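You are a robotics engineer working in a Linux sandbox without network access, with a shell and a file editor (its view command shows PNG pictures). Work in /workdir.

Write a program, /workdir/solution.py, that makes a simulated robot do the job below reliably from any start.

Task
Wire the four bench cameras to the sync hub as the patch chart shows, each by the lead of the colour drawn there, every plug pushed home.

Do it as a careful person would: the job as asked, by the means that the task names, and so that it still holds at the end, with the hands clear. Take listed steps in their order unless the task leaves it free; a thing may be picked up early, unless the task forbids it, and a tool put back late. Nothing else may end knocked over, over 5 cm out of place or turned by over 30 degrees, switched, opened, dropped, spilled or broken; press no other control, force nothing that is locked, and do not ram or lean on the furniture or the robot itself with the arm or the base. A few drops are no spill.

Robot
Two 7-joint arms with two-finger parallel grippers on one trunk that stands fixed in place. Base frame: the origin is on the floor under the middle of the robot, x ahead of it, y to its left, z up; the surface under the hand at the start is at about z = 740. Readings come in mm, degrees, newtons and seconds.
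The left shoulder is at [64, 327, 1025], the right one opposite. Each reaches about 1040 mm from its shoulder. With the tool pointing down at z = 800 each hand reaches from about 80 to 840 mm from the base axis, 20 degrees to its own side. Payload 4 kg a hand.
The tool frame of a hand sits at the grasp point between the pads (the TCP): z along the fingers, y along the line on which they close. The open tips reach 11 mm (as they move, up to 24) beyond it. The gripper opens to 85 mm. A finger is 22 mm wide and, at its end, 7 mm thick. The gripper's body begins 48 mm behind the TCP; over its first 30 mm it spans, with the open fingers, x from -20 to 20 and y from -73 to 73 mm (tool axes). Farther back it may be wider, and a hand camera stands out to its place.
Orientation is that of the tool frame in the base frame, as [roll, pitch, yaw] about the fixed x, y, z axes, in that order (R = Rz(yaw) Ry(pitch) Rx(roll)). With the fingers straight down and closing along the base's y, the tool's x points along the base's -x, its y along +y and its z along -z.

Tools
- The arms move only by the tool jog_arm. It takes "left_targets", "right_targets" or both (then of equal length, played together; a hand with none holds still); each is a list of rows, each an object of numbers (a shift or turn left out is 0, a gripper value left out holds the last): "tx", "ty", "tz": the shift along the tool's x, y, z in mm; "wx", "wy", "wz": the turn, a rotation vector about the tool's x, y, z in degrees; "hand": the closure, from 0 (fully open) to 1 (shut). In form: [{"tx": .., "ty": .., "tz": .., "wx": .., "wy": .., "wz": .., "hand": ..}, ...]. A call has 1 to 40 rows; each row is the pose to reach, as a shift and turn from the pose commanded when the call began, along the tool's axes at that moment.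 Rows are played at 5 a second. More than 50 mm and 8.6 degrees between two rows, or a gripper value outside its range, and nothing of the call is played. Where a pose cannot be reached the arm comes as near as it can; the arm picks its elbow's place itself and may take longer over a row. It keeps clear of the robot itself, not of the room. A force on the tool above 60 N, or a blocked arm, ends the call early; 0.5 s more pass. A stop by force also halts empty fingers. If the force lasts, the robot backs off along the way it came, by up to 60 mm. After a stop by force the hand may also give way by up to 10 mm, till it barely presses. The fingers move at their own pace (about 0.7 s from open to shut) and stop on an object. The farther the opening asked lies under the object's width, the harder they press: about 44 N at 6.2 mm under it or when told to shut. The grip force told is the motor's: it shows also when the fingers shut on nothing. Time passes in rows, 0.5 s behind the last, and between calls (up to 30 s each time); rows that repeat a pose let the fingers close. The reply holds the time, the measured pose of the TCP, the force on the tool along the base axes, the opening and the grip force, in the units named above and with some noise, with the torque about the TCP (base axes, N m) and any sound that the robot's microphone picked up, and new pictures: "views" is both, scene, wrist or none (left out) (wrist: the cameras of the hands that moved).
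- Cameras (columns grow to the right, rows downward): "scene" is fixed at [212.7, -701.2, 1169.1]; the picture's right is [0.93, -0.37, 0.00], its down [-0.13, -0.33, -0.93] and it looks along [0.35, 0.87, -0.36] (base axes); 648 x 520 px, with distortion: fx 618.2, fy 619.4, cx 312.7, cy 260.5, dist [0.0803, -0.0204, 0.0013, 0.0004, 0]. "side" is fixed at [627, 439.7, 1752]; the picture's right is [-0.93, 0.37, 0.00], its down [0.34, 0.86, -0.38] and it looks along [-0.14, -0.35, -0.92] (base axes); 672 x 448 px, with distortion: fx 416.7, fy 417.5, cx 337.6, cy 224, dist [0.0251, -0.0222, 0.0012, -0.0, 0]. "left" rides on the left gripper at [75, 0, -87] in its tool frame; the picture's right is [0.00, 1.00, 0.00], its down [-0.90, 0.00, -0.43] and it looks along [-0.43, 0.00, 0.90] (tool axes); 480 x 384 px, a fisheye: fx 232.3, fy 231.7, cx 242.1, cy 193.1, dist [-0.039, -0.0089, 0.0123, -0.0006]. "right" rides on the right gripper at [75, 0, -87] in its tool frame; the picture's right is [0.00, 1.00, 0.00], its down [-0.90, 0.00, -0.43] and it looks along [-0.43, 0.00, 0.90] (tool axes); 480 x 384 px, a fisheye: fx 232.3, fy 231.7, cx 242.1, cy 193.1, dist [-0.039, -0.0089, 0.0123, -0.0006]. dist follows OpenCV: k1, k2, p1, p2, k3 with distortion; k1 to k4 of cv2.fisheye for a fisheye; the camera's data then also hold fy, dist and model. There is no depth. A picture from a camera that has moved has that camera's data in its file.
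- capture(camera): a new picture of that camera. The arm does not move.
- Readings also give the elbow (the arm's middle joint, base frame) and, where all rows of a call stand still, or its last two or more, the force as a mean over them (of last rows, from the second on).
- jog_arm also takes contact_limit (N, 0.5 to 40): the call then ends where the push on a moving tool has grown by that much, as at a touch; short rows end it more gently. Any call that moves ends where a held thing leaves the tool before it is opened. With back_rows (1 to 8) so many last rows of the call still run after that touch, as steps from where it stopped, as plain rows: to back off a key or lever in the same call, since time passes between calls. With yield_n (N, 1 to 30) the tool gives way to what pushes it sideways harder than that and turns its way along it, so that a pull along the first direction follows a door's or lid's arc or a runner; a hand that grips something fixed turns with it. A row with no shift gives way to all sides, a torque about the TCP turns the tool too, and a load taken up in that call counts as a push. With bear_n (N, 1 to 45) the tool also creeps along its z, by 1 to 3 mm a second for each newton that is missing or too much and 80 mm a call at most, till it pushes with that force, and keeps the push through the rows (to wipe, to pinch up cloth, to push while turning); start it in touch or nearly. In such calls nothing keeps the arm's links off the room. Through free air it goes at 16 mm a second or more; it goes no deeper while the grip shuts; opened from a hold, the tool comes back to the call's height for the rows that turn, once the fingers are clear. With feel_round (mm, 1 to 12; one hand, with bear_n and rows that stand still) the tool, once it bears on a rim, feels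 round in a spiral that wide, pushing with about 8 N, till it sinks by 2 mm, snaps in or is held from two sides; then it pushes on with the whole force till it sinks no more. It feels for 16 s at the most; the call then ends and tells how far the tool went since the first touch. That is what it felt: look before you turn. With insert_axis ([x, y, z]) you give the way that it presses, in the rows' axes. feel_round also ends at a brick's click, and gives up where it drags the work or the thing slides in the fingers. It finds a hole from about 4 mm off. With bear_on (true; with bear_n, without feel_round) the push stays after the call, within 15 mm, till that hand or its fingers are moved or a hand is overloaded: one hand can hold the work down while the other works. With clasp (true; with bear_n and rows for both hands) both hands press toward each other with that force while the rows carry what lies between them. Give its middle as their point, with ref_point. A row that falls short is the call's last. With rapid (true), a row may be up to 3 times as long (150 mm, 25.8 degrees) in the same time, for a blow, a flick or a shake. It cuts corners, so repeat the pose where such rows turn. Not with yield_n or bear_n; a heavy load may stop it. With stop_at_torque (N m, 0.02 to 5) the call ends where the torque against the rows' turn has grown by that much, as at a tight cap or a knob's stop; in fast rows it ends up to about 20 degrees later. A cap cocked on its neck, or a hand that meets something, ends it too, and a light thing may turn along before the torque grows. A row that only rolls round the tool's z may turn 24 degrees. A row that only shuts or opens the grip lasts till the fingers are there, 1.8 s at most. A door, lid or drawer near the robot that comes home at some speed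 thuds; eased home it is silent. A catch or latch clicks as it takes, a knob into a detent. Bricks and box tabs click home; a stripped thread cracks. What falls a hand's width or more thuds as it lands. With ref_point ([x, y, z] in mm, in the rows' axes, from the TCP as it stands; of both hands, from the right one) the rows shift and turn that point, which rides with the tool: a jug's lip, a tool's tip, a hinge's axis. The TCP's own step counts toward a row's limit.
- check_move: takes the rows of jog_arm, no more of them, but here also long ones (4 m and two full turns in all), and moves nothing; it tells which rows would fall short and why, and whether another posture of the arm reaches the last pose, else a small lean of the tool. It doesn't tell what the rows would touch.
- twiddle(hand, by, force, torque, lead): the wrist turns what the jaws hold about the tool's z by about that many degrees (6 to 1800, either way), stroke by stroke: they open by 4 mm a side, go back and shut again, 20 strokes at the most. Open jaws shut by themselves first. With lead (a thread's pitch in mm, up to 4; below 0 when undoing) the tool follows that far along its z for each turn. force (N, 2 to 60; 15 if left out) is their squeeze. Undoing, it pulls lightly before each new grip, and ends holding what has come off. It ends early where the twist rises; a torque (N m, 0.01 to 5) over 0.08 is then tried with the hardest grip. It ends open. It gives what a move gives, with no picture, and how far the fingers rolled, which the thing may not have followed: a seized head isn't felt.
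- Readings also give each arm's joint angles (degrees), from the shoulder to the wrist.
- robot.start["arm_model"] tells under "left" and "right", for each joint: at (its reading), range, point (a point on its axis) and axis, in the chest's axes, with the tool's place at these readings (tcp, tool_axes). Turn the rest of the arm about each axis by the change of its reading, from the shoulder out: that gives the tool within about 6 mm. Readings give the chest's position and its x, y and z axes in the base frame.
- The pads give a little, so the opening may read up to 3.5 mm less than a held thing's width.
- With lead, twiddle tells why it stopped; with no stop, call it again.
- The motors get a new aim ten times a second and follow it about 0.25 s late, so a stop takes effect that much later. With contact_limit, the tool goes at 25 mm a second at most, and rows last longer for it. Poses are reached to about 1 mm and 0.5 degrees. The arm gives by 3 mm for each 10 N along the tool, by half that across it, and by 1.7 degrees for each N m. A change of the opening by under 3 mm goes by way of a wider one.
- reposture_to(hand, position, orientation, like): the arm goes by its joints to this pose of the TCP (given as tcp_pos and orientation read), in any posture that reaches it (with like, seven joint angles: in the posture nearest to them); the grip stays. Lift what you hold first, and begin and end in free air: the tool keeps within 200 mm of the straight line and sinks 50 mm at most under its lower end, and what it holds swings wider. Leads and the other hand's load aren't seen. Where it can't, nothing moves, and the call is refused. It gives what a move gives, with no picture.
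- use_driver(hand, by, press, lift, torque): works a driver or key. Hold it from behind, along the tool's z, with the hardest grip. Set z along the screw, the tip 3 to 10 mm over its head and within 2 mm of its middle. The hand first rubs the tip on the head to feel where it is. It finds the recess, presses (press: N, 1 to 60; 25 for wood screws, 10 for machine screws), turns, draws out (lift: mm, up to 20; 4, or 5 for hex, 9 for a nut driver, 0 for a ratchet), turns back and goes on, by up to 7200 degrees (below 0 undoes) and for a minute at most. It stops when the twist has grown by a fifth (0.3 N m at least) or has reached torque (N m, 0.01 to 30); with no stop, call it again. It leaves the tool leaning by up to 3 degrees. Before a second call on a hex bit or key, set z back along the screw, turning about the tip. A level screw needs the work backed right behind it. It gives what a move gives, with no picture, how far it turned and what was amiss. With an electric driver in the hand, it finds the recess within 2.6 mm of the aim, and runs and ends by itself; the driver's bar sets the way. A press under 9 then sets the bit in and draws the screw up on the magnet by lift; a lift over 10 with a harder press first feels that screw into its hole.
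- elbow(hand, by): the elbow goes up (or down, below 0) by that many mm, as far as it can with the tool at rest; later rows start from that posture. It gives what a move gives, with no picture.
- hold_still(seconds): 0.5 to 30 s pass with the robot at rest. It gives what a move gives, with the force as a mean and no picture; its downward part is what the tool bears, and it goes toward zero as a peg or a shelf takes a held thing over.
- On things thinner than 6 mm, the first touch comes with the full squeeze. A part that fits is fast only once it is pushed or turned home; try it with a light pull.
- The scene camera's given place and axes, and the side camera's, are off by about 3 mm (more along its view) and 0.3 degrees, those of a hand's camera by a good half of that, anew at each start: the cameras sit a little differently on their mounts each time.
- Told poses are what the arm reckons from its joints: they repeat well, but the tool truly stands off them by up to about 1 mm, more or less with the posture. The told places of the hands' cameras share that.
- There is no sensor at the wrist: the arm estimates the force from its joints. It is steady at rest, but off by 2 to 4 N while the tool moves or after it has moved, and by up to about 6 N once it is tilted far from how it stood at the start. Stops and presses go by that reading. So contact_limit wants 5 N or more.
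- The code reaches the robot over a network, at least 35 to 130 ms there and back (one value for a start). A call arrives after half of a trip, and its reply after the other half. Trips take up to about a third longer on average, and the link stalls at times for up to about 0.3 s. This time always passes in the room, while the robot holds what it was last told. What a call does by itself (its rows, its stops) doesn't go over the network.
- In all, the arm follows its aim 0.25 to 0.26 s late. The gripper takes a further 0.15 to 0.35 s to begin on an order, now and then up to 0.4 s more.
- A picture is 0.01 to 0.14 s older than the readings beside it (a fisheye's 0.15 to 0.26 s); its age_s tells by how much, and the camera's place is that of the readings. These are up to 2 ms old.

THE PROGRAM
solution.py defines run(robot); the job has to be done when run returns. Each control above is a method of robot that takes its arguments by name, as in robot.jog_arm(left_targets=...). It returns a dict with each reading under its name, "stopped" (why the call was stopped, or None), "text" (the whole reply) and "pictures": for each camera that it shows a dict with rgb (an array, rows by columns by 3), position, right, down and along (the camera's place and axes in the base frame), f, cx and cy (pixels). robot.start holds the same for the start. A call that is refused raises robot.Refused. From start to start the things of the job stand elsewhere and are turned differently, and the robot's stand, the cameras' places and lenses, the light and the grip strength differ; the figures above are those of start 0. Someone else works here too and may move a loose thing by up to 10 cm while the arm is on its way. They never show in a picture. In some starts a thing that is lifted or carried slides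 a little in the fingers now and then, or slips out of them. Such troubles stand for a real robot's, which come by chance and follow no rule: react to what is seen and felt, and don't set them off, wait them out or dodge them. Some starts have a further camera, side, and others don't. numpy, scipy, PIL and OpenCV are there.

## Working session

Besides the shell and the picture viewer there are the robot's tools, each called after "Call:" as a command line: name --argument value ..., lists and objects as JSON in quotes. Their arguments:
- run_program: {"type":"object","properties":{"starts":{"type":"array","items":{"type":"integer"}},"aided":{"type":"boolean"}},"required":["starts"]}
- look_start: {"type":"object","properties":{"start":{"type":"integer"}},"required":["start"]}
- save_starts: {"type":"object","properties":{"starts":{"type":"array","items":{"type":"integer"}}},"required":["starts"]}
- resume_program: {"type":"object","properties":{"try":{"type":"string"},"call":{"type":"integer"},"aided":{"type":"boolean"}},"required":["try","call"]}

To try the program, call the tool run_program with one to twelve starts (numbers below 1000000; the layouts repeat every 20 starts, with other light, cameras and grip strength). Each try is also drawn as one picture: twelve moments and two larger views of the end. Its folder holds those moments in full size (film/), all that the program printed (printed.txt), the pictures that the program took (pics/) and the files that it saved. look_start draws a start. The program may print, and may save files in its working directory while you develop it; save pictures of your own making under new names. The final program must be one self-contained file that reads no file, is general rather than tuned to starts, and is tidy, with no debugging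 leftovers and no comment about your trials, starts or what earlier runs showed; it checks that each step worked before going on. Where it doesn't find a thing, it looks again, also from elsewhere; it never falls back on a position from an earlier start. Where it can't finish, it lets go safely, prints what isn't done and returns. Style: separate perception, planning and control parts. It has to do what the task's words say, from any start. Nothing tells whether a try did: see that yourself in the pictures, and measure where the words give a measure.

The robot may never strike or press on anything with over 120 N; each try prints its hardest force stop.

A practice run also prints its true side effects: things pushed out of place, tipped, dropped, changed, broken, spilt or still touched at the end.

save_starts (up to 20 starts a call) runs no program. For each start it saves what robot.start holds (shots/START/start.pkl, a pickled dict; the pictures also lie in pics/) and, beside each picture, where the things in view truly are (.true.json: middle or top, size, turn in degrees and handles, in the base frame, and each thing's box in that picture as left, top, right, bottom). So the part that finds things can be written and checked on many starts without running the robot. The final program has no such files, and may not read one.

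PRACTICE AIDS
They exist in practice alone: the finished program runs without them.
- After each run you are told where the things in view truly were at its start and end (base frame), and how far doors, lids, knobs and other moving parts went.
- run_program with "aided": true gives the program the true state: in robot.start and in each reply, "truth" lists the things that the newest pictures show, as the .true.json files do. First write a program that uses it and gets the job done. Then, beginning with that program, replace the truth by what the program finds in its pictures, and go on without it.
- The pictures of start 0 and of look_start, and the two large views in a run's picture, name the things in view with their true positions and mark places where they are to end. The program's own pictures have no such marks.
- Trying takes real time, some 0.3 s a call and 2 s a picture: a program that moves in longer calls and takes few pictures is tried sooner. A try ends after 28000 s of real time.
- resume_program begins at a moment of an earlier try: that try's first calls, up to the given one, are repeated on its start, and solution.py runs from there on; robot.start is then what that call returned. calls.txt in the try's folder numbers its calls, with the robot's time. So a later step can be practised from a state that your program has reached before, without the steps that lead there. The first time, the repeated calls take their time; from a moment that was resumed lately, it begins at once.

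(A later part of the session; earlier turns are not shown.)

```bash
cd /workdir && cat parts/50_leads.py parts/67_tug.py
```

```text
# ======================================================================================
# Perception: the leads
# ======================================================================================

TRACE_STEP = 5.0


def plug_pieces():
    """Convex pieces of a plug's coloured part: body, boot and the start of the cable."""
    angles = np.radians(np.arange(0, 360, 30))
    ring = np.stack([0 * angles, np.cos(angles), np.sin(angles)], axis=1)

    def cone(x0, r0, x1, r1):
        return np.vstack([ring * r0 + [x0, 0, 0], ring * r1 + [x1, 0, 0]])

    half, bevel = np.array([BODY_LENGTH, BODY_WIDTH, BODY_HEIGHT]) / 2, 1.0
    body = np.vstack([box_corners(*[(-h, h) for h in half - bevel * (1 - axis)]) for axis in np.eye(3)])
    end = -BODY_LENGTH - BOOT_LENGTH
    return [body - [half[0], 0, 0], cone(-BODY_LENGTH, 4.8, end, 3.0),
            cone(end, CABLE_RADIUS, end - 8, CABLE_RADIUS)]


PLUG_PIECES = plug_pieces()
PLUG_FRONT = Edges.of([([0, -4, BODY_HEIGHT / 2], [0, 4, BODY_HEIGHT / 2], [-1, 0, 0])], 1.0)


def plug_distance(view, pose, pixels, pieces=None):
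    """How many pixels lie between each pixel and a plug's outline; below zero inside it."""
    distances = []
    for piece in pieces or PLUG_PIECES:
        corners = view.project(pose.world(piece))
        hull = corners[cv2.convexHull(corners.astype(np.float32), returnPoints=False)[:, 0]]
        normals = unit(np.roll(hull, -1, axis=0) - hull)[:, ::-1] * [1, -1]
        distances.append((pixels @ normals.T - (hull * normals).sum(axis=1)).max(axis=-1))
    return np.min(distances, axis=0)


def plug_window(view, pose, rim):
    """The pixels of a box that holds a plug with a rim of so many mm, and that rim in pixels."""
    corners = view.project(pose.world(np.vstack(PLUG_PIECES)))
    rim = max(2.0, rim * view.focal[0] / np.linalg.norm(pose.p - view.pose.p))
    low, high = np.floor(corners.min(axis=0) - rim), np.ceil(corners.max(axis=0) + rim)
    return np.stack(np.meshgrid(np.arange(low[0], high[0] + 1), np.arange(low[1], high[1] + 1)), axis=-1), rim


def match_plug(view, mask, pose, slack=0):
    """How well a colour mask fills a plug's outline and leaves its rim free, at best within so
    many pixels; returns that and the shift in pixels."""
    pixels, rim = plug_window(view, pose, 5.0)
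    distance = plug_distance(view, pose, pixels)
    inside, around = distance < 0, (distance > 0.5) & (distance < rim + 0.5)
    weights = (inside / max(inside.sum(), 1) - around / around.sum()).astype(np.float32)
    size = np.array(weights.shape[::-1]) + 2 * slack
    window = cv2.warpAffine(mask, np.c_[np.eye(2), slack - pixels[0, 0]], tuple(size))
    _, score, _, place = cv2.minMaxLoc(cv2.matchTemplate(window, weights, cv2.TM_CCORR))
    return score, np.array(place, float) - slack


def shows_plug(views, colour, pose):
    """Whether a picture shows a plug of a colour at about a pose."""
    return any(match_plug(view, view.mask(colour) * view.clear, pose.shifted(x=x), 1)[0] > 0.4
               for view in views for x in (0, -6) if np.linalg.norm(view.pose.p - pose.p) < 560)


def fit_plug(view, colour, pose_of, values, stiffness=0.02):
    """Adjust the values that give a plug's pose till its outline fits the picture.

    Returns the values and how well the two then overlap, from 0 to 1.
    """
    mask, first = view.mask(colour), np.array(values, float)
    open_to_view = view.inside * (view.other_leads(colour) < 0.15)
    fitted = np.r_[first, 0.0]
    for _ in range(2):
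        pose = pose_of(fitted[:-1])
        pixels, rim = plug_window(view, pose, 4.0)
        near = plug_distance(view, pose, pixels, PLUG_PIECES[:2]) < rim
        pixels = pixels[near & (view.read(open_to_view, pixels) > 0.5)]
        if len(pixels) < 0.5 * near.sum():
            return first, 0.0
        seen = view.read(mask, pixels)

        def cover(v):
            return 0.5 - 0.5 * np.tanh((plug_distance(view, pose_of(v[:-1]), pixels) - v[-1]) / 0.9)

        fitted = least_squares(lambda v: np.r_[cover(v) - seen, (v[:-1] - first) * stiffness, v[-1]],
                               fitted, loss="soft_l1", f_scale=0.3, ftol=1e-4).x
    drawn = cover(fitted)
    return fitted[:-1], float(np.minimum(drawn, seen).sum() / np.maximum(drawn, seen).sum())


def plug_advance(view, colour, pose):
    """How far ahead of a pose the picture shows a plug's front edge; None if it shows none."""
    edge = Sighting(view, view.chroma(colour), PLUG_FRONT, pose, 10)
    if edge.share < 0.6:
        return None
    here, ahead = np.median(edge.misses(pose)), np.median(edge.misses(pose.shifted(x=1)))
    return float(here / (here - ahead))


def along_strip(view, mask, pose, xs, half_width, height=0.0):
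    """For places along a plug's axis, how many mm of a mask show within so far to its sides."""
    x, y = np.meshgrid(xs, np.arange(-half_width, half_width + 1))
    return view.sample(mask, pose.world(np.stack([x, y, 0 * x + height], axis=-1)))[0].sum(axis=0)


def plug_cover(view, colour, pose):
    """From 0 to 1: how much of a colour lies where the fingers would take a plug."""
    area = along_strip(view, view.mask(colour), pose, np.arange(-36, 12), 17).sum()
    return float(np.clip((area - 20) / 80, 0, 1))


def leads_across(view, colour, pose, half_width):
    """The places along a plug's body and nose where another lead shows so near to its axis."""
    xs = np.arange(-BODY_LENGTH - 1, NOSE_LENGTH)
    return xs[along_strip(view, view.other_leads(colour), pose, xs, half_width, BODY_HEIGHT / 2 + CABLE_RADIUS) > 1.5]


class BenchMap:
    """The part of the table in front of the fixtures; a place on it is (x, y, yaw) from the hub."""

    STEP = 2.0

    def __init__(self, hub):
        self.frame = Pose.level([*hub.p[:2], hub.p[2] - SOCKET_HEIGHT], hub.yaw)
        self.cells = np.arange(-400, -1, self.STEP)[:, None] + 1j * np.arange(-590, 591, self.STEP)

    def place(self, pose):
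        return tuple(map(round, [*self.frame.local(pose.p)[:2], wrap(pose.yaw - self.frame.yaw)]))

    def cell(self, pose):
        return complex(*self.frame.local(pose.p)[:2])

    def plug_at(self, place, height=BODY_HEIGHT / 2):
        return self.frame @ Pose.level([*place[:2], height], place[2])

    def points(self, height):
        return self.frame.world(np.stack(np.broadcast_arrays(self.cells.real, self.cells.imag, height), axis=-1))


def lead_cells(views, colour, bench, seated):
    """The bench's cells, as x + iy, that a lead lies over; it hangs down from its seated plugs."""
    from_sockets = [np.abs(bench.cells - bench.cell(pose)) for pose in seated]
    nearest = np.min(from_sockets + [np.full(bench.cells.shape, np.inf)], axis=0)
    points = bench.points(np.interp(nearest, [55, 175], [SOCKET_HEIGHT, CABLE_RADIUS]))
    amounts, seen = np.array([view.sample(view.chroma(colour), points) for view in views]).swapaxes(0, 1)
    best = np.argmax(seen / [np.linalg.norm(points - view.pose.p, axis=-1) for view in views], axis=0)
    amount = np.choose(best, amounts * seen).astype(np.float32)
    pieces, _ = ndimage.label(ndimage.white_tophat(amount, 25) > 0.08, np.ones((3, 3)))
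    return bench.cells[(pieces > 0) & (np.bincount(pieces.ravel())[pieces] > 30)]


def spread_over(cells, count):
    """So many of the cells, as far apart as can be."""
    chosen, distances = [], np.full(len(cells), np.inf)
    for _ in range(count):
        chosen.append(cells[distances.argmax()])
        distances = np.minimum(distances, np.abs(cells - chosen[-1]))
    return np.array(chosen)


def close_to(cells, others, distance):
    return cells[np.abs(cells[:, None] - others).min(axis=1, initial=np.inf) < distance]


def gaps_in(cells):
    """The middles of the short stretches where a lead doesn't show."""
    tree = cKDTree(np.c_[cells.real, cells.imag])
    links = minimum_spanning_tree(tree.sparse_distance_matrix(tree, 45.0)).tocoo()
    return (cells[links.row] + cells[links.col])[links.data > 5] / 2


def upper_leads(view, colours, bench):
    """Which of two leads hides the other at each of their crossings, from the table's near edge on."""
    cells = [lead_cells([view], colour, bench, []) for colour in colours]
    if not all(map(len, cells)):
        return []
    hidden = [(gap.real, upper) for upper in (0, 1) for gap in close_to(gaps_in(cells[1 - upper]), cells[upper], 5)]
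    return [upper for _, upper in sorted(hidden)]


def trace_cable(cells, place):
    """Points TRACE_STEP apart along a lead from the front of a plug at a place, as far as it shows."""
    heading, bends = np.radians(place[2] + 180), np.radians(np.arange(-40, 41, 4))
    course = list(complex(*place[:2]) + np.exp(1j * heading) * np.arange(0, BODY_LENGTH + BOOT_LENGTH, TRACE_STEP))
    for _ in range(int((CABLE_LENGTH + BODY_LENGTH + BOOT_LENGTH) / TRACE_STEP)):
        ahead = (cells - course[-1]) * np.exp(-1j * (heading + bends))[:, None]
        on_line = np.exp(-(ahead.imag / 3) ** 2) * (ahead.real > 0) * np.clip(1.3 - ahead.real / 30, 0, 1)
        support = on_line.sum(axis=1) * np.cos(bends)
        if support.max() < 1:
            break
        heading += bends[support.argmax()]
        course.append(course[-1] + TRACE_STEP * np.exp(1j * heading))
    return np.array(course)


def rear_place(cells):
    """A place from which to trace a lead that shows neither plug: just short of its rearmost bit."""
    rear = cells[cells.real.argmin()]
    return rear.real, rear.imag + BODY_LENGTH + BOOT_LENGTH, 90


def cable_offset(view, colour, pose):
    """How far to the left of a pose's axis the nearest cable of a colour runs; None if none does."""
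    ys = np.arange(-20, 21)
    across = along_strip(view, view.mask(colour), pose @ Pose.level([0, 0, 0], 90), ys, 6) > 7
    strands, count = ndimage.label(across)
    return min((ys[strands == k + 1].mean() for k in range(count)), key=abs, default=None)


def find_plugs(view, colour, bench, seated=()):
    """The plugs of one colour that lie on the table, as (score, pose), best first."""
    mask = view.mask(colour) * view.clear
    for pose in seated:
        pixels = view.project(pose.world(np.vstack(PLUG_PIECES)))
        cv2.fillConvexPoly(mask, cv2.convexHull(pixels.astype(np.int32)), 0.0)
    points = bench.points(BODY_HEIGHT / 2)
    thickness = ndimage.distance_transform_edt(view.read(mask, view.project(points)) > 0.5) * bench.STEP
    thickness *= np.linalg.norm(points - view.pose.p, axis=-1) < 560

    def cable_behind(pose):
        return np.minimum(along_strip(view, mask, pose, np.arange(-60, -32), 12, -3.0) / 2, 1).mean()

    found = []
    for _ in range(6):
        cell = np.unravel_index(thickness.argmax(), thickness.shape)
        if thickness[cell] < 5.0:
            break
        middle = points[cell]
        thickness[np.linalg.norm(points - middle, axis=-1) < 20] = 0
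        slack = int(12 * view.focal[0] / np.linalg.norm(middle - view.pose.p)) + 1
        poses = [Pose.level(middle, yaw).shifted(x=BODY_LENGTH / 2) for yaw in range(-180, 180, 12)]
        (score, shift), pose = max(((match_plug(view, mask, pose, slack), pose) for pose in poses),
                                   key=lambda trial: trial[0][0] + 0.3 * cable_behind(trial[1]))
        if score < 0.5:
            continue
        per_mm = view.project(middle + np.eye(3)[:2]) - view.project(middle)
        guess = [*(pose.p[:2] + np.linalg.solve(per_mm.T, shift)), pose.yaw]
        (x, y, yaw), overlap = fit_plug(view, colour, lambda v: Pose.level([*v[:2], middle[2]], v[2]), guess)
        if overlap > 0.7:
            found.append((overlap, Pose.level([x, y, middle[2]], yaw)))
    return distinct_plugs(found)


def distinct_plugs(found):
    """Of finds, as (score, pose), the best of each group that lies on one spot."""
    kept = []
    for score, pose in sorted(found, key=lambda f: -f[0]):
        middle = pose.shifted(x=-BODY_LENGTH / 2)
        if all(middle.gap(other.shifted(x=-BODY_LENGTH / 2))[0] > 14 for _, other in kept):
            kept.append((score, pose))
    return kept


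# ======================================================================================
# Planning: freeing a plug by its cable
# ======================================================================================


@dataclass
class Tug:
    """A hand takes a cable at one tool pose and draws it to another, so that its plug follows."""

    colour: str
    side: str
    start: Pose
    goal: Pose

    OPENING = 16.0


class TugPlanner:
    """Finds where to take a cable and where to draw it so that its plug comes to lie in the open."""

    PULLS = list(itertools.product((60, 90, 130), (0, 30, -30, 60, -60, 90, -90), (0, 45, -45, 90, -90)))
    STIFF_LENGTH = 70.0  # a plug turns with the fingers if they hold its cable this near to its front

    def __init__(self, reaches, bench):
        self.reaches, self.bench = reaches, bench
        self.tried = []

    def _holds(self, cells, course, others, anchors):
        """Bits of cable on the table, as (cost, way from the plug's front, middle, direction away from it)."""
        ways = TRACE_STEP * np.arange(len(course))
        for k in np.flatnonzero((ways >= 50) & (ways < min(330, ways[-1] - 10)))[::2]:
            bit = close_to(cells, course[k:k + 1], 7)
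            if len(bit) < 5:
                continue
            middle, away = bit.mean(), np.exp(1j * np.angle(course[k + 2] - course[k - 2]))
            if middle.real > 8 - BENCH_DEPTH and all(abs(middle - anchor) > 100 for anchor in anchors):
                room = np.abs(np.r_[others, course[np.abs(ways - ways[k]) > 40]] - middle).min()
                tries = sum(abs(middle - earlier) < 15 for earlier in self.tried)
                yield ways[k] / 120 + np.clip((22 - room) / 3, 0, 5) + tries, ways[k], middle, away

    def _pulls(self, cells, course, others, anchors):
        """Each pull, as (cost, the fingers' first and last point, their heading, their turn)."""
        def astray(point, nearest, farthest):
            return max(point.real - nearest, farthest - point.real, abs(point.imag) - 430, 0) / 25

        for cost, way, middle, away in self._holds(cells, course, others, anchors):
            for length, swing, spin in self.PULLS:
                goal = middle + length * away * np.exp(1j * np.radians(swing))
                taut = any(abs(goal - anchor) > CABLE_LENGTH + 30 - way for anchor in anchors)
                if taut or (spin and way > self.STIFF_LENGTH):
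                    continue
                to_front = (course[0] - middle) * np.exp(1j * np.radians(spin))
                if way > self.STIFF_LENGTH:
                    to_front = (course[0] - goal) * min(abs(to_front) / abs(course[0] - goal), 1)
                body = goal + to_front * (1 - BODY_LENGTH / 2 / abs(to_front))
                outcome = (3 * likely_cover(others, body) + astray(body, -70, -240) + astray(goal, -60, -300)
                           + max(abs(np.angle(to_front, deg=True)) - 45, 0) / 40
                           + max(50 - abs(goal + to_front - course[0]), 0) / 10)
                effort = length / 200 + abs(swing) / 100 + abs(spin) / 150
                yield cost + outcome + effort, middle, goal, np.angle(away, deg=True), spin

    def _tool(self, point, yaw):
        place = self.bench.frame.world([point.real, point.imag, FINGER_REACH + 0.3])
        return Pose(place, tool_axes(self.bench.frame.yaw + yaw, 0))

    def plan(self, colour, cells, course, others, anchors, obstacles):
        """The best tug, or None; course is the lead's trace from the plug on."""
        for _, first, last, heading, spin in sorted(self._pulls(cells, course, others, anchors), key=lambda p: p[0]):
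            sides = sorted(SIDES, key=lambda side: -SIDES[side] * first.imag)
            for side, yaw in itertools.product(sides, sorted((wrap(heading), wrap(heading + 180)), key=abs)):
                tools = self._tool(first, yaw), self._tool(last, yaw + spin)
                if (max(abs(yaw), abs(yaw + spin)) <= 110
                        and min(SIDES[side] * first.imag, SIDES[side] * last.imag) > -ZONE
                        and all(obstacles.clear_of(tool, Tug.OPENING) for tool in tools)
                        and self.reaches[side].reaches(self.bench.frame, *tools, tools[0].moved(HOVER * UP))):
                    self.tried.append(first)
                    return Tug(colour, side, *tools)
        return None
```

```bash
cd /workdir && cat parts/60_plan.py parts/63_pair.py parts/65_order.py
```

```text
# ======================================================================================
# Planning: reach and grips
# ======================================================================================

ELBOW_ROOM = 530.0  # how far to the side of the hub an elbow may go
ZONE = 130.0  # how far beyond the hub's middle a hand may go
HOVER = 75.0  # how far above a plug a hand stops to look at it


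class Reach:
    """Which tool poses an arm reaches with its elbow up, and how far out the elbow has to go."""

    def __init__(self, start, side):
        model = start["arm_model"][side]
        chest = Pose(np.array(start["chest position"], float), np.array(start["chest axes"], float).T)
        self.sign = SIDES[side]
        self.shoulder, elbow, wrist = chest.world(model["point"])[1::2]
        self.upper, self.fore = np.linalg.norm(elbow - self.shoulder), np.linalg.norm(wrist - elbow)
        self.hand = np.linalg.norm(chest.world(model["tcp"]) - wrist)

    def elbow_out(self, tool):
        """The least distance of the elbow to the arm's own side; infinite if out of reach."""
        wrist = tool.world([0, 0, -self.hand])
        length = np.linalg.norm(wrist - self.shoulder)
        if not 270 < length < self.upper + self.fore - 22:
            return np.inf
        axis = (wrist - self.shoulder) / length
        along = (self.upper ** 2 - self.fore ** 2 + length ** 2) / (2 * length)
        up = unit(UP - axis * axis[2])
        swing = np.radians(np.arange(0, 71, 2.5))[:, None]
        elbows = self.shoulder + along * axis + np.sqrt(self.upper ** 2 - along ** 2) * (
            np.cos(swing) * up + np.sin(swing) * self.sign * np.cross(up, axis))
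        forearm = unit(wrist - elbows) @ tool.R
        roll = np.degrees(np.arctan2(-self.sign * forearm[:, 1], -forearm[:, 0])) % 360
        within_limits = (roll > 10) & (roll < 220) & (forearm[:, 2] > np.cos(np.radians(110)))
        return (self.sign * elbows[within_limits, 1]).min(initial=np.inf)

    def reaches(self, hub, *tools):
        return all(self.elbow_out(tool) - self.sign * hub.p[1] < ELBOW_ROOM for tool in tools)


class Obstacles:
    """The fronts of the fixtures and the plugs in their sockets, for a hand that comes from above."""

    def __init__(self, bench, camera_ys, seated_ys):
        columns = [(0, y, 70) for y in range(-112, 113, 8)]
        columns += [(x, y + side, top) for y in camera_ys for side in range(-32, 33, 8)
                    for x, top in ((0, 62), (25, 142))]
        columns += [(x, y + side, 49) for y in seated_ys for side in (-7, 7) for x in range(-48, 0, 8)]
        self.points = bench.frame.world([(x, y, z) for x, y, top in columns for z in range(top, 0, -10)])

    def clear_of(self, tool, opening):
        points = tool.local(self.points)
        depth = np.interp(points[:, 2], [-20, -5], [21, FINGER_WIDTH / 2 + 1])
        width = opening / 2 + np.interp(points[:, 2], [-48, -12, FINGER_REACH], [48, 28, FINGER_THICKNESS + 2])
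        in_gripper = (np.abs(points[:, 0]) < depth) & (np.abs(points[:, 1]) < width)
        return not (in_gripper | (np.linalg.norm(points - CAMERA_IN_TOOL, axis=1) < 40)).any()


@dataclass(frozen=True)
class Grip:
    """How the fingers take a plug: leaning by tilt, and askew of it till they have closed."""

    tilt: float = 15.0
    askew: float = 0.0

    @property
    def tool(self):
        """The tool's pose in the frame of the held plug, with the tips just off the table."""
        sin, cos = np.sin(np.radians(self.tilt)), np.cos(np.radians(self.tilt))
        back = 3.0 + 0.15 * abs(15 - self.tilt) + FINGER_REACH * sin + FINGER_WIDTH / 2 * cos
        up = 1.5 + FINGER_REACH * cos + FINGER_WIDTH / 2 * abs(sin) - BODY_HEIGHT / 2
        return Pose(np.array([-back, 0, up]), tool_axes(0, self.tilt))

    @property
    def opening(self):
        return 26.0 + 0.35 * abs(self.askew)

    def on(self, plug):
        """The tool's pose for taking a plug."""
        middle = plug.shifted(x=-BODY_LENGTH / 2)
        return Pose.level(middle.p, plug.yaw + self.askew).shifted(x=BODY_LENGTH / 2) @ self.tool

    def with_room(self, plug, obstacles, reach, bench):
        """This grip, or one turned askew as far as it takes to clear the obstacles; None if none does."""
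        for grip in (self, *(replace(self, askew=askew) for askew in (0, 8, -8, 16, -16, 24, -24))):
            tool = grip.on(plug)
            if obstacles.clear_of(tool, grip.opening) and (grip is self or reach.reaches(bench.frame, tool)):
                return grip
        return None


# ======================================================================================
# Planning: how two leads lie on one another
# ======================================================================================


@dataclass(frozen=True)
class Pair:
    """Two leads, 0 and 1, with the plugs 0, 1 and 2, 3: where along the bench these are, and the tangle.

    The tangle is Conway's fraction of the two cables. It begins as 0/1 for leads side by side and
    changes whenever a plug passes one of the other lead. upper is the lead that lies on the other.
    """

    ys: tuple
    seated: tuple = (False,) * 4
    tangle: tuple = (0, 1)
    upper: int = None

    TOUCH = 90  # leads whose plugs are farther apart than this don't touch

    @staticmethod
    def seen(ys, seated, uppers):
        """From the upper lead at each crossing, beginning with the one farthest from the plugs."""
        left = int(sum(ys[2:]) > sum(ys[:2]))
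        twists = sum((-1) ** k * (1 if upper == left else -1) for k, upper in enumerate(uppers))
        a, b, c, d = (y + (3 - k) / 10 for k, y in enumerate(sorted(ys, reverse=True)))
        places = (a, c, b, d) if twists % 2 else (a, b, c, d)
        pair = Pair(places[2 * left:] + places[:2 * left], seated, (twists, 1), uppers[-1] if uppers else None)
        return pair.now(ys, seated)

    @property
    def crossings(self):
        """How many crossings no sliding of the cables can take out."""
        return sum(map(abs, self.tangle)) - 1

    @property
    def gap(self):
        return max(min(self.ys[:2]) - max(self.ys[2:]), min(self.ys[2:]) - max(self.ys[:2]))

    def passed(self, plug, y):
        """The other lead's plugs that a plug passes on its way to y, in that order."""
        between = [k for k in range(4) if k // 2 != plug // 2 and (self.ys[k] > self.ys[plug]) != (self.ys[k] > y)]
        return sorted(between, key=lambda k: abs(self.ys[k] - self.ys[plug]))

    def after(self, plug, y, seated, lifted=True):
        """The pair once a plug is at y; a lifted plug passes over the others, a dragged one keeps its layer."""
        (p, q), lead = self.tangle, plug // 2
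        y -= (plug + 1) / 100  # no two plugs are ever exactly abreast
        rightward = 1 if y < self.ys[plug] else -1
        over = rightward if lifted or self.upper == lead else -rightward
        for k in self.passed(plug, y):
            in_middle = sum(self.ys[other] > self.ys[k] for other in range(4) if other != plug) == 1
            ways = [(p + sign * q, q) if in_middle else (p, q - sign * p) for sign in (over, -over)]
            p, q = ways[0] if lifted else min(ways, key=lambda way: abs(way[0]) + abs(way[1]))
        pair = Pair(put(self.ys, plug, y), put(self.seated, plug, seated), (p, q), self.upper)
        if pair.crossings == 1:
            first = int(max(pair.ys[2:]) > max(pair.ys[:2]))
            return replace(pair, upper=first if p * q > 0 else 1 - first)
        if pair.gap > self.TOUCH and lifted:
            return replace(pair, upper=None)
        return replace(pair, upper=lead) if lifted and self.passed(plug, y) else pair

    def now(self, ys, seated, lifted=None):
        """The pair with its plugs where they are found, after one of them may have been lifted."""
        pair = self
        for plug in sorted(range(4), key=lambda k: k != lifted):
            pair = pair.after(plug, ys[plug], seated[plug], plug == lifted)
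        return pair

    def snag(self, plug, y, after):
        """The cost of what carrying a plug to y may do to the pair's loose plugs."""
        lead, others = plug // 2, [k for k in range(4) if k // 2 != plug // 2]
        exposure = 0.2 + 4.5 * (not all(self.seated[k] for k in others)) + 2.0 * (not self.seated[plug ^ 1])
        pull = min(max((abs(y - self.ys[plug]) - 30) / 120, 0.15), 1)
        caught = after.crossings if after.crossings > 1 else self.upper == 1 - lead and self.crossings < 2
        return exposure * pull * caught + 0.2 * sum(not self.seated[k] for k in self.passed(plug, y))


@lru_cache(maxsize=100000)
def pair_snags(pair, goals):
    """The least cost in snags of taking a pair's loose plugs straight to their goals."""
    return min((sum(pair_step(pair, goals, plug, goals[plug], True)[1:])
                for plug in range(4) if not pair.seated[plug]), default=0.0)


@lru_cache(maxsize=100000)
def pair_step(pair, goals, plug, y, seated):
    """The pair after a move, the cost in snags of that move, and that of the rest."""
    after = pair.after(plug, y, seated)
    return after, pair.snag(plug, y, after), pair_snags(after, goals)


# ======================================================================================
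# Planning: the order of the moves
# ======================================================================================

MAX_SPAN = 405.0  # plugs farther apart than this drag each other
LEFT, RIGHT = 0, 1
COURSE_POINTS = 32


def resting_place(end, spot, other, limit):
    """A plug's place at a spot, headed as its cable would turn it, to the nearest 15 degrees."""
    outward = 1 if end == LEFT else -1
    dx, dy = (spot[0] - other[0]) * outward, (spot[1] - other[1]) * outward
    yaw = math.degrees(math.atan2(-dx, dy)) + outward * 0.27 * max(math.hypot(dx, dy) - 200, 0)
    return (*spot, 15 * round(max(-limit, min(yaw, limit)) / 15))


@dataclass(frozen=True)
class Lead:
    """For a lead's left and right plug: its socket, its place and whether it is in that socket.

    The left plug gets the left socket, so that the cable neither twists nor loops.
    """

    colour: str
    sockets: tuple
    places: tuple
    seated: tuple

    def after(self, end, place, seated):
        """The lead once a plug is at a place; the cable turns the other plug if that is loose."""
        other, other_seated = self.places[1 - end], self.seated[1 - end]
        if not other_seated:
            other = resting_place(1 - end, other[:2], place, 75)
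        order = 1 if end == LEFT else -1
        return replace(self, places=(place, other)[::order], seated=(seated, other_seated)[::order])

    def allows(self, end, place):
        """Whether one plug can go to a place while the other stays where it is."""
        other = self.places[1 - end]
        in_order = (place[1] - other[1]) * (1 if end == LEFT else -1) > 30
        return in_order and 70 < math.dist(place[:2], other[:2]) < MAX_SPAN


@dataclass(frozen=True)
class Move:
    """A hand takes one end of a lead to its socket, or else lays it down at a spot."""

    colour: str
    end: int
    side: str
    grip: Grip
    spot: tuple
    socket: str


def along_plugs(places, distances):
    """Points, as x + iy, at so many mm ahead of the fronts of plugs at places."""
    places = np.asarray(places, float)
    return places[..., :1] + 1j * places[..., 1:2] + np.exp(1j * np.radians(places[..., 2:])) * distances


def lead_courses(places):
    """Points, as x + iy, along leads that bend as little as they can between their two plugs."""
    places = np.asarray(places, float)
    plugs = along_plugs(places, np.linspace(NOSE_LENGTH, -BODY_LENGTH - BOOT_LENGTH, 4))
    first, last = np.radians(places[:, LEFT, 2:]), np.radians(places[:, RIGHT, 2:])
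    share = (np.arange(COURSE_POINTS - 8) + 0.5) / (COURSE_POINTS - 8)
    bends = np.sin(np.pi * np.outer([1, 2], share))
    heading = first + np.pi + (last - first + np.pi) * share
    for _ in range(10):
        steps = np.exp(1j * heading) * CABLE_LENGTH / len(share)
        miss = plugs[:, RIGHT, -1:] - plugs[:, LEFT, -1:] - steps.sum(axis=1, keepdims=True)
        effect = 1j * steps @ bends.T
        normal = (effect[:, :, None].conj() * effect[:, None]).real + 1000 * np.eye(2)
        amounts = np.linalg.solve(normal, (effect.conj() * miss).real[..., None])[..., 0]
        heading = heading + np.clip(amounts, -0.5, 0.5) @ bends
    return np.hstack([plugs[:, LEFT], plugs[:, LEFT, -1:] + steps.cumsum(axis=1), plugs[:, RIGHT]])


def likely_cover(courses, middles):
    """From 0 to 1: how likely leads along courses lie in the way of taking plugs."""
    return np.clip((44 - np.abs(courses - middles).min(axis=-1, initial=np.inf)) / 30, 0, 1)


@dataclass
class Outlook:
    """The bench after some moves.

    cover[lead, end, other] tells how another lead hides a plug. pairs holds each two leads' Pair
    by their indices, and snags what that pair is still likely to cost.
    """

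    leads: tuple
    courses: np.ndarray
    cover: np.ndarray
    pairs: dict
    snags: dict
    moves: tuple = ()
    cost: float = 0.0
    estimate: float = 0.0


class Planner:
    """Searches for few moves that seat all plugs without burying, dragging or hooking a lead.

    A plug that no one hand can take to its socket is first laid down where the other reaches it,
    and one that lies where another lead is to run is first moved aside.
    """

    BEAM, SPOTS_KEPT = 60, 3
    MOST_LAID_DOWN = 3  # moves in a row that seat no plug
    SPOTS = list(itertools.product((-70, -110, -150, -190, -230), range(-416, 417, 32)))
    TILT_COSTS = {15: 0.0, 5: 0.15, -5: 0.3, -15: 0.4}
    COVER_COST, ASIDE_COST, WAIT_COST, WAY_COST = 4.0, 0.8, 0.4, 1 / 600

    def __init__(self, reaches, bench, sockets):
        """sockets gives, by name, each socket's place and the sides that know it closely."""
        self.reaches, self.bench, self.sockets = reaches, bench, sockets
        self.setbacks, self.times_moved = Counter(), Counter()

    def note_moved(self, move):
        self.times_moved[move.colour, move.end] += 1

    def note_setback(self, move):
        self.setbacks[move.colour, move.end, move.side, move.grip.tilt] += 1

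    @lru_cache(maxsize=None)
    def _grips(self, place, askews=(0,), height=BODY_HEIGHT / 2):
        """The grips with which the hands reach a plug at a place, by (side, tilt)."""
        plug, found = self.bench.plug_at(place, height), {}
        for (side, reach), tilt, askew in itertools.product(self.reaches.items(), self.TILT_COSTS, askews):
            if (side, tilt) in found or reach.sign * place[1] < -ZONE or (tilt < 0 and place[0] > -70):
                continue
            grip = Grip(tilt, askew * reach.sign)
            if reach.reaches(self.bench.frame, grip.on(plug), grip.on(plug).moved(HOVER * UP)):
                found[side, tilt] = grip
        return found

    @lru_cache(maxsize=None)
    def _ways(self, start, spot=None, socket=None):
        """The sides and grips that take a plug from a place to a spot or into a socket."""
        if socket:
            place, sides = self.sockets[socket]
            ends = [way for way in self._grips(place, height=SOCKET_HEIGHT) if way[0] in sides]
        else:
            ends = self._grips(spot)
        return [(side, grip) for (side, tilt), grip in self._grips(start, (0, 10, 20, -20)).items()
                if (side, tilt) in ends]

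    def _goals(self, lead):
        return [self.sockets[name][0] for name in lead.sockets]

    @lru_cache(maxsize=None)
    def _cost_left(self, lead):
        """About what it takes to seat the rest of a lead, were no other lead in the way."""
        loose, goals = [end for end in (LEFT, RIGHT) if not lead.seated[end]], self._goals(lead)
        direct = [end for end in loose if self._ways(lead.places[end], socket=lead.sockets[end])]
        ready = len(loose) < 2 or any(lead.allows(end, goals[end]) for end in direct)
        way = sum(math.dist(lead.places[end][:2], goals[end][:2]) for end in loose)
        return len(loose) + 2.2 * max(len(loose) - len(direct), not ready) + self.WAY_COST * way

    def _options(self, lead, end):
        """Each move of one plug, with the lead after it and its own cost."""
        def way_cost(way):
            side, grip = way
            setbacks = self.setbacks[lead.colour, end, side, grip.tilt]
            return self.TILT_COSTS[grip.tilt] + 0.01 * abs(grip.askew) + 0.4 * setbacks

        targets = [(self._goals(lead)[end], lead.sockets[end])]
        targets += [(resting_place(end, spot, lead.places[1 - end], 45), None) for spot in self.SPOTS]
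        options = []
        for place, socket in targets:
            spot, length = None if socket else place, math.dist(lead.places[end][:2], place[:2])
            allowed = (lead.allows(end, place) or lead.seated[1 - end]) if socket else (
                lead.allows(end, place) and length > 45)
            ways = self._ways(lead.places[end], spot, socket) if allowed else []
            if ways:
                way, after = min(ways, key=way_cost), lead.after(end, place, bool(socket))
                span = math.dist(*(place[:2] for place in after.places))
                cost = 1 + way_cost(way) + self.WAY_COST * length + max(span - 320, 0) / 200
                cost += self.ASIDE_COST * bool(spot) * (1 + self.times_moved[lead.colour, end])
                options.append((Move(lead.colour, end, *way, spot, socket), after, cost))
        return options

    def _pair_goals(self, leads, key):
        return tuple(goal[1] for index in key for goal in self._goals(leads[index]))

    def _pair_steps(self, outlook, index, end, afters):
        """For each pair that a lead is in, what each of its moves makes of that pair."""
        targets, steps = [(after.places[end][1], after.seated[end]) for after in afters], {}
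        for key, pair in outlook.pairs.items():
            if index in key:
                goals, plug = self._pair_goals(outlook.leads, key), 2 * key.index(index) + end
                by_target = {target: pair_step(pair, goals, plug, *target) for target in set(targets)}
                steps[key] = [by_target[target] for target in targets]
        return steps

    def _waiting(self, outlook, index):
        """How many other leads have a plug that was laid down and is still loose."""
        moved = {*self.times_moved, *((move.colour, move.end) for move in outlook.moves)}
        return sum(any((lead.colour, end) in moved and not lead.seated[end] for end in (LEFT, RIGHT))
                   for k, lead in enumerate(outlook.leads) if k != index)

    def _followers(self, outlook, index, end, options, courses):
        """The outlooks after the most promising moves of one plug."""
        moves, afters, costs = zip(*options)
        middles = along_plugs([lead.places for lead in outlook.leads], -BODY_LENGTH / 2)
        moved = along_plugs([after.places[end] for after in afters], -BODY_LENGTH / 2)
        cover = np.repeat(outlook.cover[None], len(moves), axis=0)
        staying = 1 - np.abs(moved - middles[index, end])[:, None] / 150
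        cover[:, :, :, index] = np.maximum(likely_cover(courses[:, None, None], middles),
                                           staying * outlook.cover[:, :, index])
        cover[:, index, end] = likely_cover(outlook.courses, moved[:, None])
        cover[:, index, :, index] = 0
        seated = np.repeat([[lead.seated for lead in outlook.leads]], len(moves), axis=0)
        seated[:, index] = [after.seated for after in afters]
        cover[seated] = 0

        overhang = np.maximum(-BENCH_DEPTH - courses.real.min(axis=1), 0) / 100
        steps = self._pair_steps(outlook, index, end, afters)
        snags_now, snags_left = sum((np.array([step[1:] for step in row]).T for row in steps.values()),
                                    np.zeros((2, len(moves))))
        costs = (outlook.cost + np.array(costs) + overhang + snags_now
                 + self.COVER_COST * outlook.cover[index, end].max() + self.WAIT_COST * self._waiting(outlook, index))
        others = (sum(self._cost_left(lead) for k, lead in enumerate(outlook.leads) if k != index)
                  + sum(snag for key, snag in outlook.snags.items() if key not in steps))
        lasting = np.where(seated.all(axis=2), 1.0, 0.4)[:, None, None]
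        estimates = (costs + list(map(self._cost_left, afters)) + others + snags_left
                     + self.COVER_COST * (cover * lasting).max(axis=3).sum(axis=(1, 2)))
        for k in {0, *np.argsort(estimates)[:self.SPOTS_KEPT]}:
            leads, all_courses = list(outlook.leads), outlook.courses.copy()
            leads[index], all_courses[index] = afters[k], courses[k]
            pairs = {**outlook.pairs, **{key: row[k][0] for key, row in steps.items()}}
            snags = {**outlook.snags, **{key: row[k][2] for key, row in steps.items()}}
            yield Outlook(tuple(leads), all_courses, cover[k], pairs, snags, outlook.moves + (moves[k],),
                          costs[k], estimates[k])

    def _varied(self, outlooks):
        """The most promising outlooks, with only a few that have moved the same plugs."""
        groups = {}
        for outlook in sorted(outlooks, key=lambda o: o.estimate):
            group = groups.setdefault(frozenset((m.colour, m.end, m.socket) for m in outlook.moves), {})
            if len(group) < 2:
                group.setdefault(outlook.leads, outlook)
        kept = [outlook for group in groups.values() for outlook in group.values()]
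        return sorted(kept, key=lambda o: o.estimate)[:self.BEAM]

    def refuge(self, move, lead, other_courses):
        """A clear spot where the hand that makes a move can lay the plug down if that move fails."""
        place = lead.places[move.end]
        spots = [place] + [option.spot for option, _, _ in self._options(lead, move.end)
                           if option.spot and (move.side, move.grip.tilt) in self._grips(option.spot)]
        middles = along_plugs(spots, -BODY_LENGTH / 2)
        costs = (self.COVER_COST * likely_cover(other_courses, middles[:, None]).max(axis=1, initial=0)
                 + np.abs(middles - middles[0])[:, 0] / 150)
        return spots[costs.argmin()]

    def plan(self, leads, courses, cover, pairs):
        """The moves of the best plan found, which may stop short of the whole job."""
        @lru_cache(maxsize=None)
        def options(lead, end):
            found = self._options(lead, end)
            return found and (found, lead_courses([after.places for _, after, _ in found]))

        snags = {key: pair_snags(pair, self._pair_goals(leads, key)) for key, pair in pairs.items()}
        best = Outlook(tuple(leads), courses, cover, pairs, snags)
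        beam = [best]
        while beam:
            one_more_seated = []
            for _ in range(1 + self.MOST_LAID_DOWN):
                followers = [follower for outlook in beam for index, lead in enumerate(outlook.leads)
                             for end in (LEFT, RIGHT) if not lead.seated[end] and options(lead, end)
                             for follower in self._followers(outlook, index, end, *options(lead, end))]
                one_more_seated += [f for f in followers if f.moves[-1].socket]
                beam = self._varied([f for f in followers if f.moves[-1].spot])
            beam = self._varied(one_more_seated)
            best = beam[0] if beam else best
        self.best = best
        return best.moves
```

```bash
cd /workdir && cat parts/70_arm.py; sed -n 1,60p parts/10_geometry.py; cat dev/dbg_save.py; cat dev/sc.py; cat dev/sum.sh
```

```text
# ======================================================================================
# Control: one arm
# ======================================================================================

WORK_POSTURE = [-10, 20, -40, 90, 15, 75, 150]


class Setback(Exception):
    """A step failed in a way that a new look and a new plan may mend."""


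class Stuck(Exception):
    """The job can't go on."""


def closure(opening):
    return float(np.interp(opening, [0, 15, 26, 43, 60, 85], [1, 0.82, 0.7, 0.5, 0.3, 0]))


class Arm:
    """Moves one hand by poses in the base frame and takes its pictures."""

    def __init__(self, robot, side):
        self.robot, self.side, self.sign = robot, side, SIDES[side]
        self.reply = robot.start
        self.reach = Reach(robot.start, side)
        self.calibration = Calibration()
        self.heard = Counter()
        self.shut = False

    def _call(self, control, **arguments):
        reply = getattr(self.robot, control)(**arguments)
        self.reply = {**self.reply, **reply}
        for sounds in re.findall(r"^heard(.*)", reply["text"], re.MULTILINE):
            self.heard.update(re.findall(r"\w+", sounds))
        return not reply["stopped"]

    def _reading(self, name):
        return self.reply[f"{self.side}_{name}"]

    @property
    def pose(self):
        return Pose(np.array(self._reading("tcp_pos"), float), turn("xyz", self._reading("orientation")))

    @property
    def force(self):
        return np.array(self._reading("contact_force"), float)

    @property
    def joints(self):
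        return np.array(self._reading("joint angles"), float)

    @property
    def elbow(self):
        return np.array(self._reading("elbow"), float)

    @property
    def opening(self):
        return float(self._reading("width"))

    def _rows(self, path, step, spin):
        rows, start, back = [], self.pose, self.pose.inverse()
        for goal in path:
            distance, angle = start.gap(goal)
            count = int(max(1, np.ceil(distance / step), np.ceil(angle / spin)))
            for k in range(1, count + 1):
                row = back @ start.toward(goal, k / count)
                values = [*row.p, *Rotation.from_matrix(row.R).as_rotvec(degrees=True)]
                rows.append(dict(zip(("tx", "ty", "tz", "wx", "wy", "wz"), map(float, values))))
            start = goal
        return rows

    def _play(self, rows, **options):
        return self._call("jog_arm", **{f"{self.side}_targets": rows}, **options)

    def move(self, *path, step=40.0, spin=8.0, opening=None, rest=0, **options):
        """Go through the poses; returns whether the call ran to its end."""
        rows = self._rows(path, step, spin)
        rows += [dict(rows[-1]) for _ in range(rest)]
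        if opening is not None:
            for row in rows:
                row["hand"] = closure(opening)
        return self._play(rows, **options)

    def go(self, *path, **options):
        """Move through free air, and make sure that the hand got there."""
        if not self.move(*path, **options):
            raise Setback(f"the {self.side} hand was stopped: {self.reply['stopped']}")
        distance, angle = self.pose.gap(path[-1])
        if distance > 8 or angle > 5:
            raise Setback(f"the {self.side} hand fell short of its goal")

    def settle(self, goal, tolerance=1.0):
        """Take out what the motors left of the way to a pose."""
        for _ in range(3):
            distance, angle = self.pose.gap(goal)
            if distance + 0.5 * angle < tolerance:
                break
            self.move(goal, rest=1)

    def grip(self, opening):
        self.shut = opening < BODY_HEIGHT
        self._play([{"hand": closure(opening)}] * 3)

    def unwind(self):
        """Take the posture with the elbow up and the wrist in mid range, unless the arm has it."""
        if self.joints[1] < 0 or self.joints[6] < 0:
            with suppress(self.robot.Refused):
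                self._call("reposture_to", hand=self.side, position=self.pose.p.tolist(),
                           orientation=[180, 0, 180], like=WORK_POSTURE)

    def look(self):
        self._call("capture", camera=self.side)
        return View(self.reply["pictures"][self.side], self.pose, self.opening).correct(self.calibration.mount)

    def look_from(self, tool, opening=None):
        if self.pose.gap(tool)[0] > 5 or opening is not None:
            self.move(tool, opening=opening, rest=2)
        return self.look()
"""Wire the bench cameras to the sync hub as the patch chart shows.

Lengths are in mm, angles in degrees, forces in N; places are in the base frame.
"""
import itertools
import math
import re
from collections import Counter
from contextlib import suppress
from dataclasses import dataclass, replace
from functools import cached_property, lru_cache

import cv2
import numpy as np
from scipy import ndimage
from scipy.optimize import least_squares, linear_sum_assignment
from scipy.sparse.csgraph import minimum_spanning_tree
from scipy.spatial import cKDTree
from scipy.spatial.transform import Rotation

# ======================================================================================
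# Geometry and the sizes of the parts
# ======================================================================================

UP = np.array([0.0, 0.0, 1.0])
SIDES = {"left": 1, "right": -1}
TABLE_Z = 740.0
BENCH_DEPTH = 300.0  # from the fronts of the fixtures to the table's near edge

SOCKET_HEIGHT = 41.7
SOCKET_Z = TABLE_Z + SOCKET_HEIGHT
PORT_COUNT, PORT_PITCH, PORT_SIZE = 6, 34.0, (12.8, 8.8)
FRAME_OUTER, FRAME_INNER = (25.8, 22.6), (18.4, 15.0)  # white frame round a camera's socket
LETTERS = "ABCD"
HUES = {"red": 2.0, "yellow": 48.0, "green": 134.0, "blue": 221.0}

# A plug's frame: origin in the middle of the body's front, x toward the nose, z up.
BODY_LENGTH, BODY_WIDTH, BODY_HEIGHT = 25.0, 15.0, 13.0
NOSE_LENGTH, BOOT_LENGTH, CABLE_RADIUS = 14.0, 14.0, 2.3
CABLE_LENGTH = 440.0  # between the boots

CAMERA_IN_TOOL = np.array([75.0, 0.0, -87.0])
FINGER_REACH, FINGER_WIDTH, FINGER_THICKNESS, FULL_OPENING = 24.3, 22.0, 7.0, 85.0


def unit(v):
    v = np.asarray(v, float)
    return v / (np.linalg.norm(v, axis=-1, keepdims=True) + 1e-12)


def wrap(angle):
    return (angle + 180.0) % 360.0 - 180.0


def put(values, index, value):
    return (*values[:index], value, *values[index + 1:])


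def turn(axes, angles):
    return Rotation.from_euler(axes, angles, degrees=True).as_matrix()


import pickle as _pk, builtins as _bi, traceback as _tb
_n=[0]
LOG=open('log.txt','w',buffering=1)
np.set_printoptions(precision=1,suppress=True,linewidth=200)
def log(*a): _bi.print(*a,file=LOG)
def print(*a): _bi.print(*a); log('PRINT',*a)
_look=Arm.look
def _look2(self):
    v=_look(self); _n[0]+=1; v.n=_n[0]
    _pk.dump(dict(pic=dict(self.reply['pictures'][self.side]),tool=(self.pose.p,self.pose.R),opening=self.opening,mount=self.calibration.mount,side=self.side,truth=self.reply.get('truth'),t=self.reply['t']),open(f'v{_n[0]:03d}.pkl','wb'))
    log('   look',_n[0],self.side)
    return v
Arm.look=_look2
_call=Arm._call; _c=[0]
def _call2(self,control,**o):
    ok=_call(self,control,**o); _c[0]+=1
    extra=[l[:110] for l in self.reply['text'].split('\n') if l.strip() and not l.startswith(('stops so far','t:','left_','right_','chest','right joints','left joints'))]
    P=self.pose
    if control!='capture':
        log('  ',f'#{_c[0]}',self.side[0],self.reply['t'],len(o.get(self.side+'_targets',[])),P.p,round(P.yaw,1),'F',self.force,'w',self.opening,'E',self.elbow.round().astype(int).tolist(),'j',self.joints.round().astype(int).tolist(),*[k for k in o if 'targets' not in k],*extra)
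    elif any('heard' in l for l in extra): log('   ',*[l for l in extra if 'heard' in l])
    return ok
Arm._call=_call2
def _mv(m): return f"{m.colour[0]}{'LR'[m.end]}{m.side[0]}{'' if m.grip==Grip(15,0) else (m.grip.tilt,m.grip.askew)}>{m.socket or m.spot}".replace(' ','')
_plan=Planner.plan
def _plan2(self,leads,courses,cover,pairs):
    log('SCENE',' '.join(f"{l.colour[0]}:"+'|'.join('*' if s else ','.join(map(str,p)) for p,s in zip(l.places,l.seated)) for l in leads),'cover',[f"{leads[i].colour[0]}{'LR'[e]}<{leads[j].colour[0]}{cover[i,e,j]:.1f}" for i,e,j in np.argwhere(cover>0)])
    log('PAIRS',*[f"{leads[i].colour[0]}{leads[k].colour[0]}{p.crossings}{'' if p.upper is None else leads[(i,k)[p.upper]].colour[0]}" for (i,k),p in pairs.items() if p.crossings or p.upper is not None])
    r=_plan(self,leads,courses,cover,pairs); log('PLAN',*map(_mv,r),round(self.best.cost,1)); return r
Planner.plan=_plan2
_tp=TugPlanner.plan
def _tp2(self,colour,*a):
    r=_tp(self,colour,*a); log('TUG',colour,r and (r.side,self.bench.place(r.start),self.bench.place(r.goal))); return r
TugPlanner.plan=_tp2
_ul=upper_leads
def upper_leads(v,c,b):
    r=_ul(v,c,b); log('UPPER',v.n,*c,[c[k][0] for k in r]); return r
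_la=leads_across
def leads_across(v,c,p,h):
    r=_la(v,c,p,h)
    if len(r): log('   across',c,h,len(r),r.min(),r.max())
    return r
_adv=plug_advance
def plug_advance(v,c,p):
    r=_adv(v,c,p); log('   advance',c,r if r is None else round(r,1)); return r
_dep=Hand._depth
def _dep2(self,s):
    log('   depth',s.local((self.pose@self.held).p)); return _dep(self,s)
Hand._depth=_dep2
_sr=Survey.run
def _sr2(self):
    r=_sr(self); log('SURVEY',r,self.station.hub.p,round(self.station.hub.yaw,1))
    _pk.dump({s:(h.calibration.mount,{k:(p.p,p.R) for k,p in h.calibration.fixtures.items()}) for s,h in self.station.hands.items()},open('cal.pkl','wb'))
    return r
Survey.run=_sr2
_run=run
def run(robot):
    try: _run(robot)
    except Exception: log(_tb.format_exc()); raise
Job.MOST_MOVES=30
from lib import *
run=sys.argv[1]; cal=pickle.load(open(f'../runs/{run}/cal.pkl','rb')); hub=cal['left'][1]['hub'][0]
a,b=(int(sys.argv[2]),int(sys.argv[3])) if len(sys.argv)>2 else (0,99)
L=open(f'/workdir/runs/{run}/log.txt').read().split('\n');looks=[];S=[]
for l in L:
    if l.startswith('   look'): looks.append(int(l.split()[1]))
    if l.startswith('TUG') and not looks and S: S[-1][1]='TUG '+l.split()[1]
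    elif l.startswith(('PLAN','TUG')): S.append([list(looks),' '.join(l.split()[(l[0]=='P'):2])]);looks=[]
    if l.startswith('PRINT Setback') and S: S[-1][1]+=' !'
S.append([looks,'end'])
ims=[]
for k,(ns,txt) in list(enumerate(S))[a:b]:
    V=[lv(run,n) for n in ns[-10:]]; V=[v for v in V if v.pose.p[2]>1100 and v.pose.R[2,2]<-.85][-2:]
    if not V: continue
    im=mosaic(V,hub,2.1);cv2.putText(im,f'{k} v{V[0].n} {txt}',(3,188),0,.5,(200,0,200),2);ims.append(im)
save('a',ims,4)
#!/bin/bash
# compact step list: scene -> first move, setbacks
awk '/^SCENE/{s=$0; sub(/^SCENE /,"",s); gsub(/cover |\x27/,"",s); gsub(/\*\|\*/,"**",s)} /^PAIRS/{p=$0; sub(/^PAIRS/,"",p)} /^PLAN/{print n++, s p, "=>", $2} /^TUG/{print "    ",$0} /^PRINT/{sub(/^PRINT (Setback: )?/,""); print "     !",$0} /pop/{print "     pop"} /thud/{print "     thud"}' /workdir/runs/$1/log.txt | cut -c1-190
```

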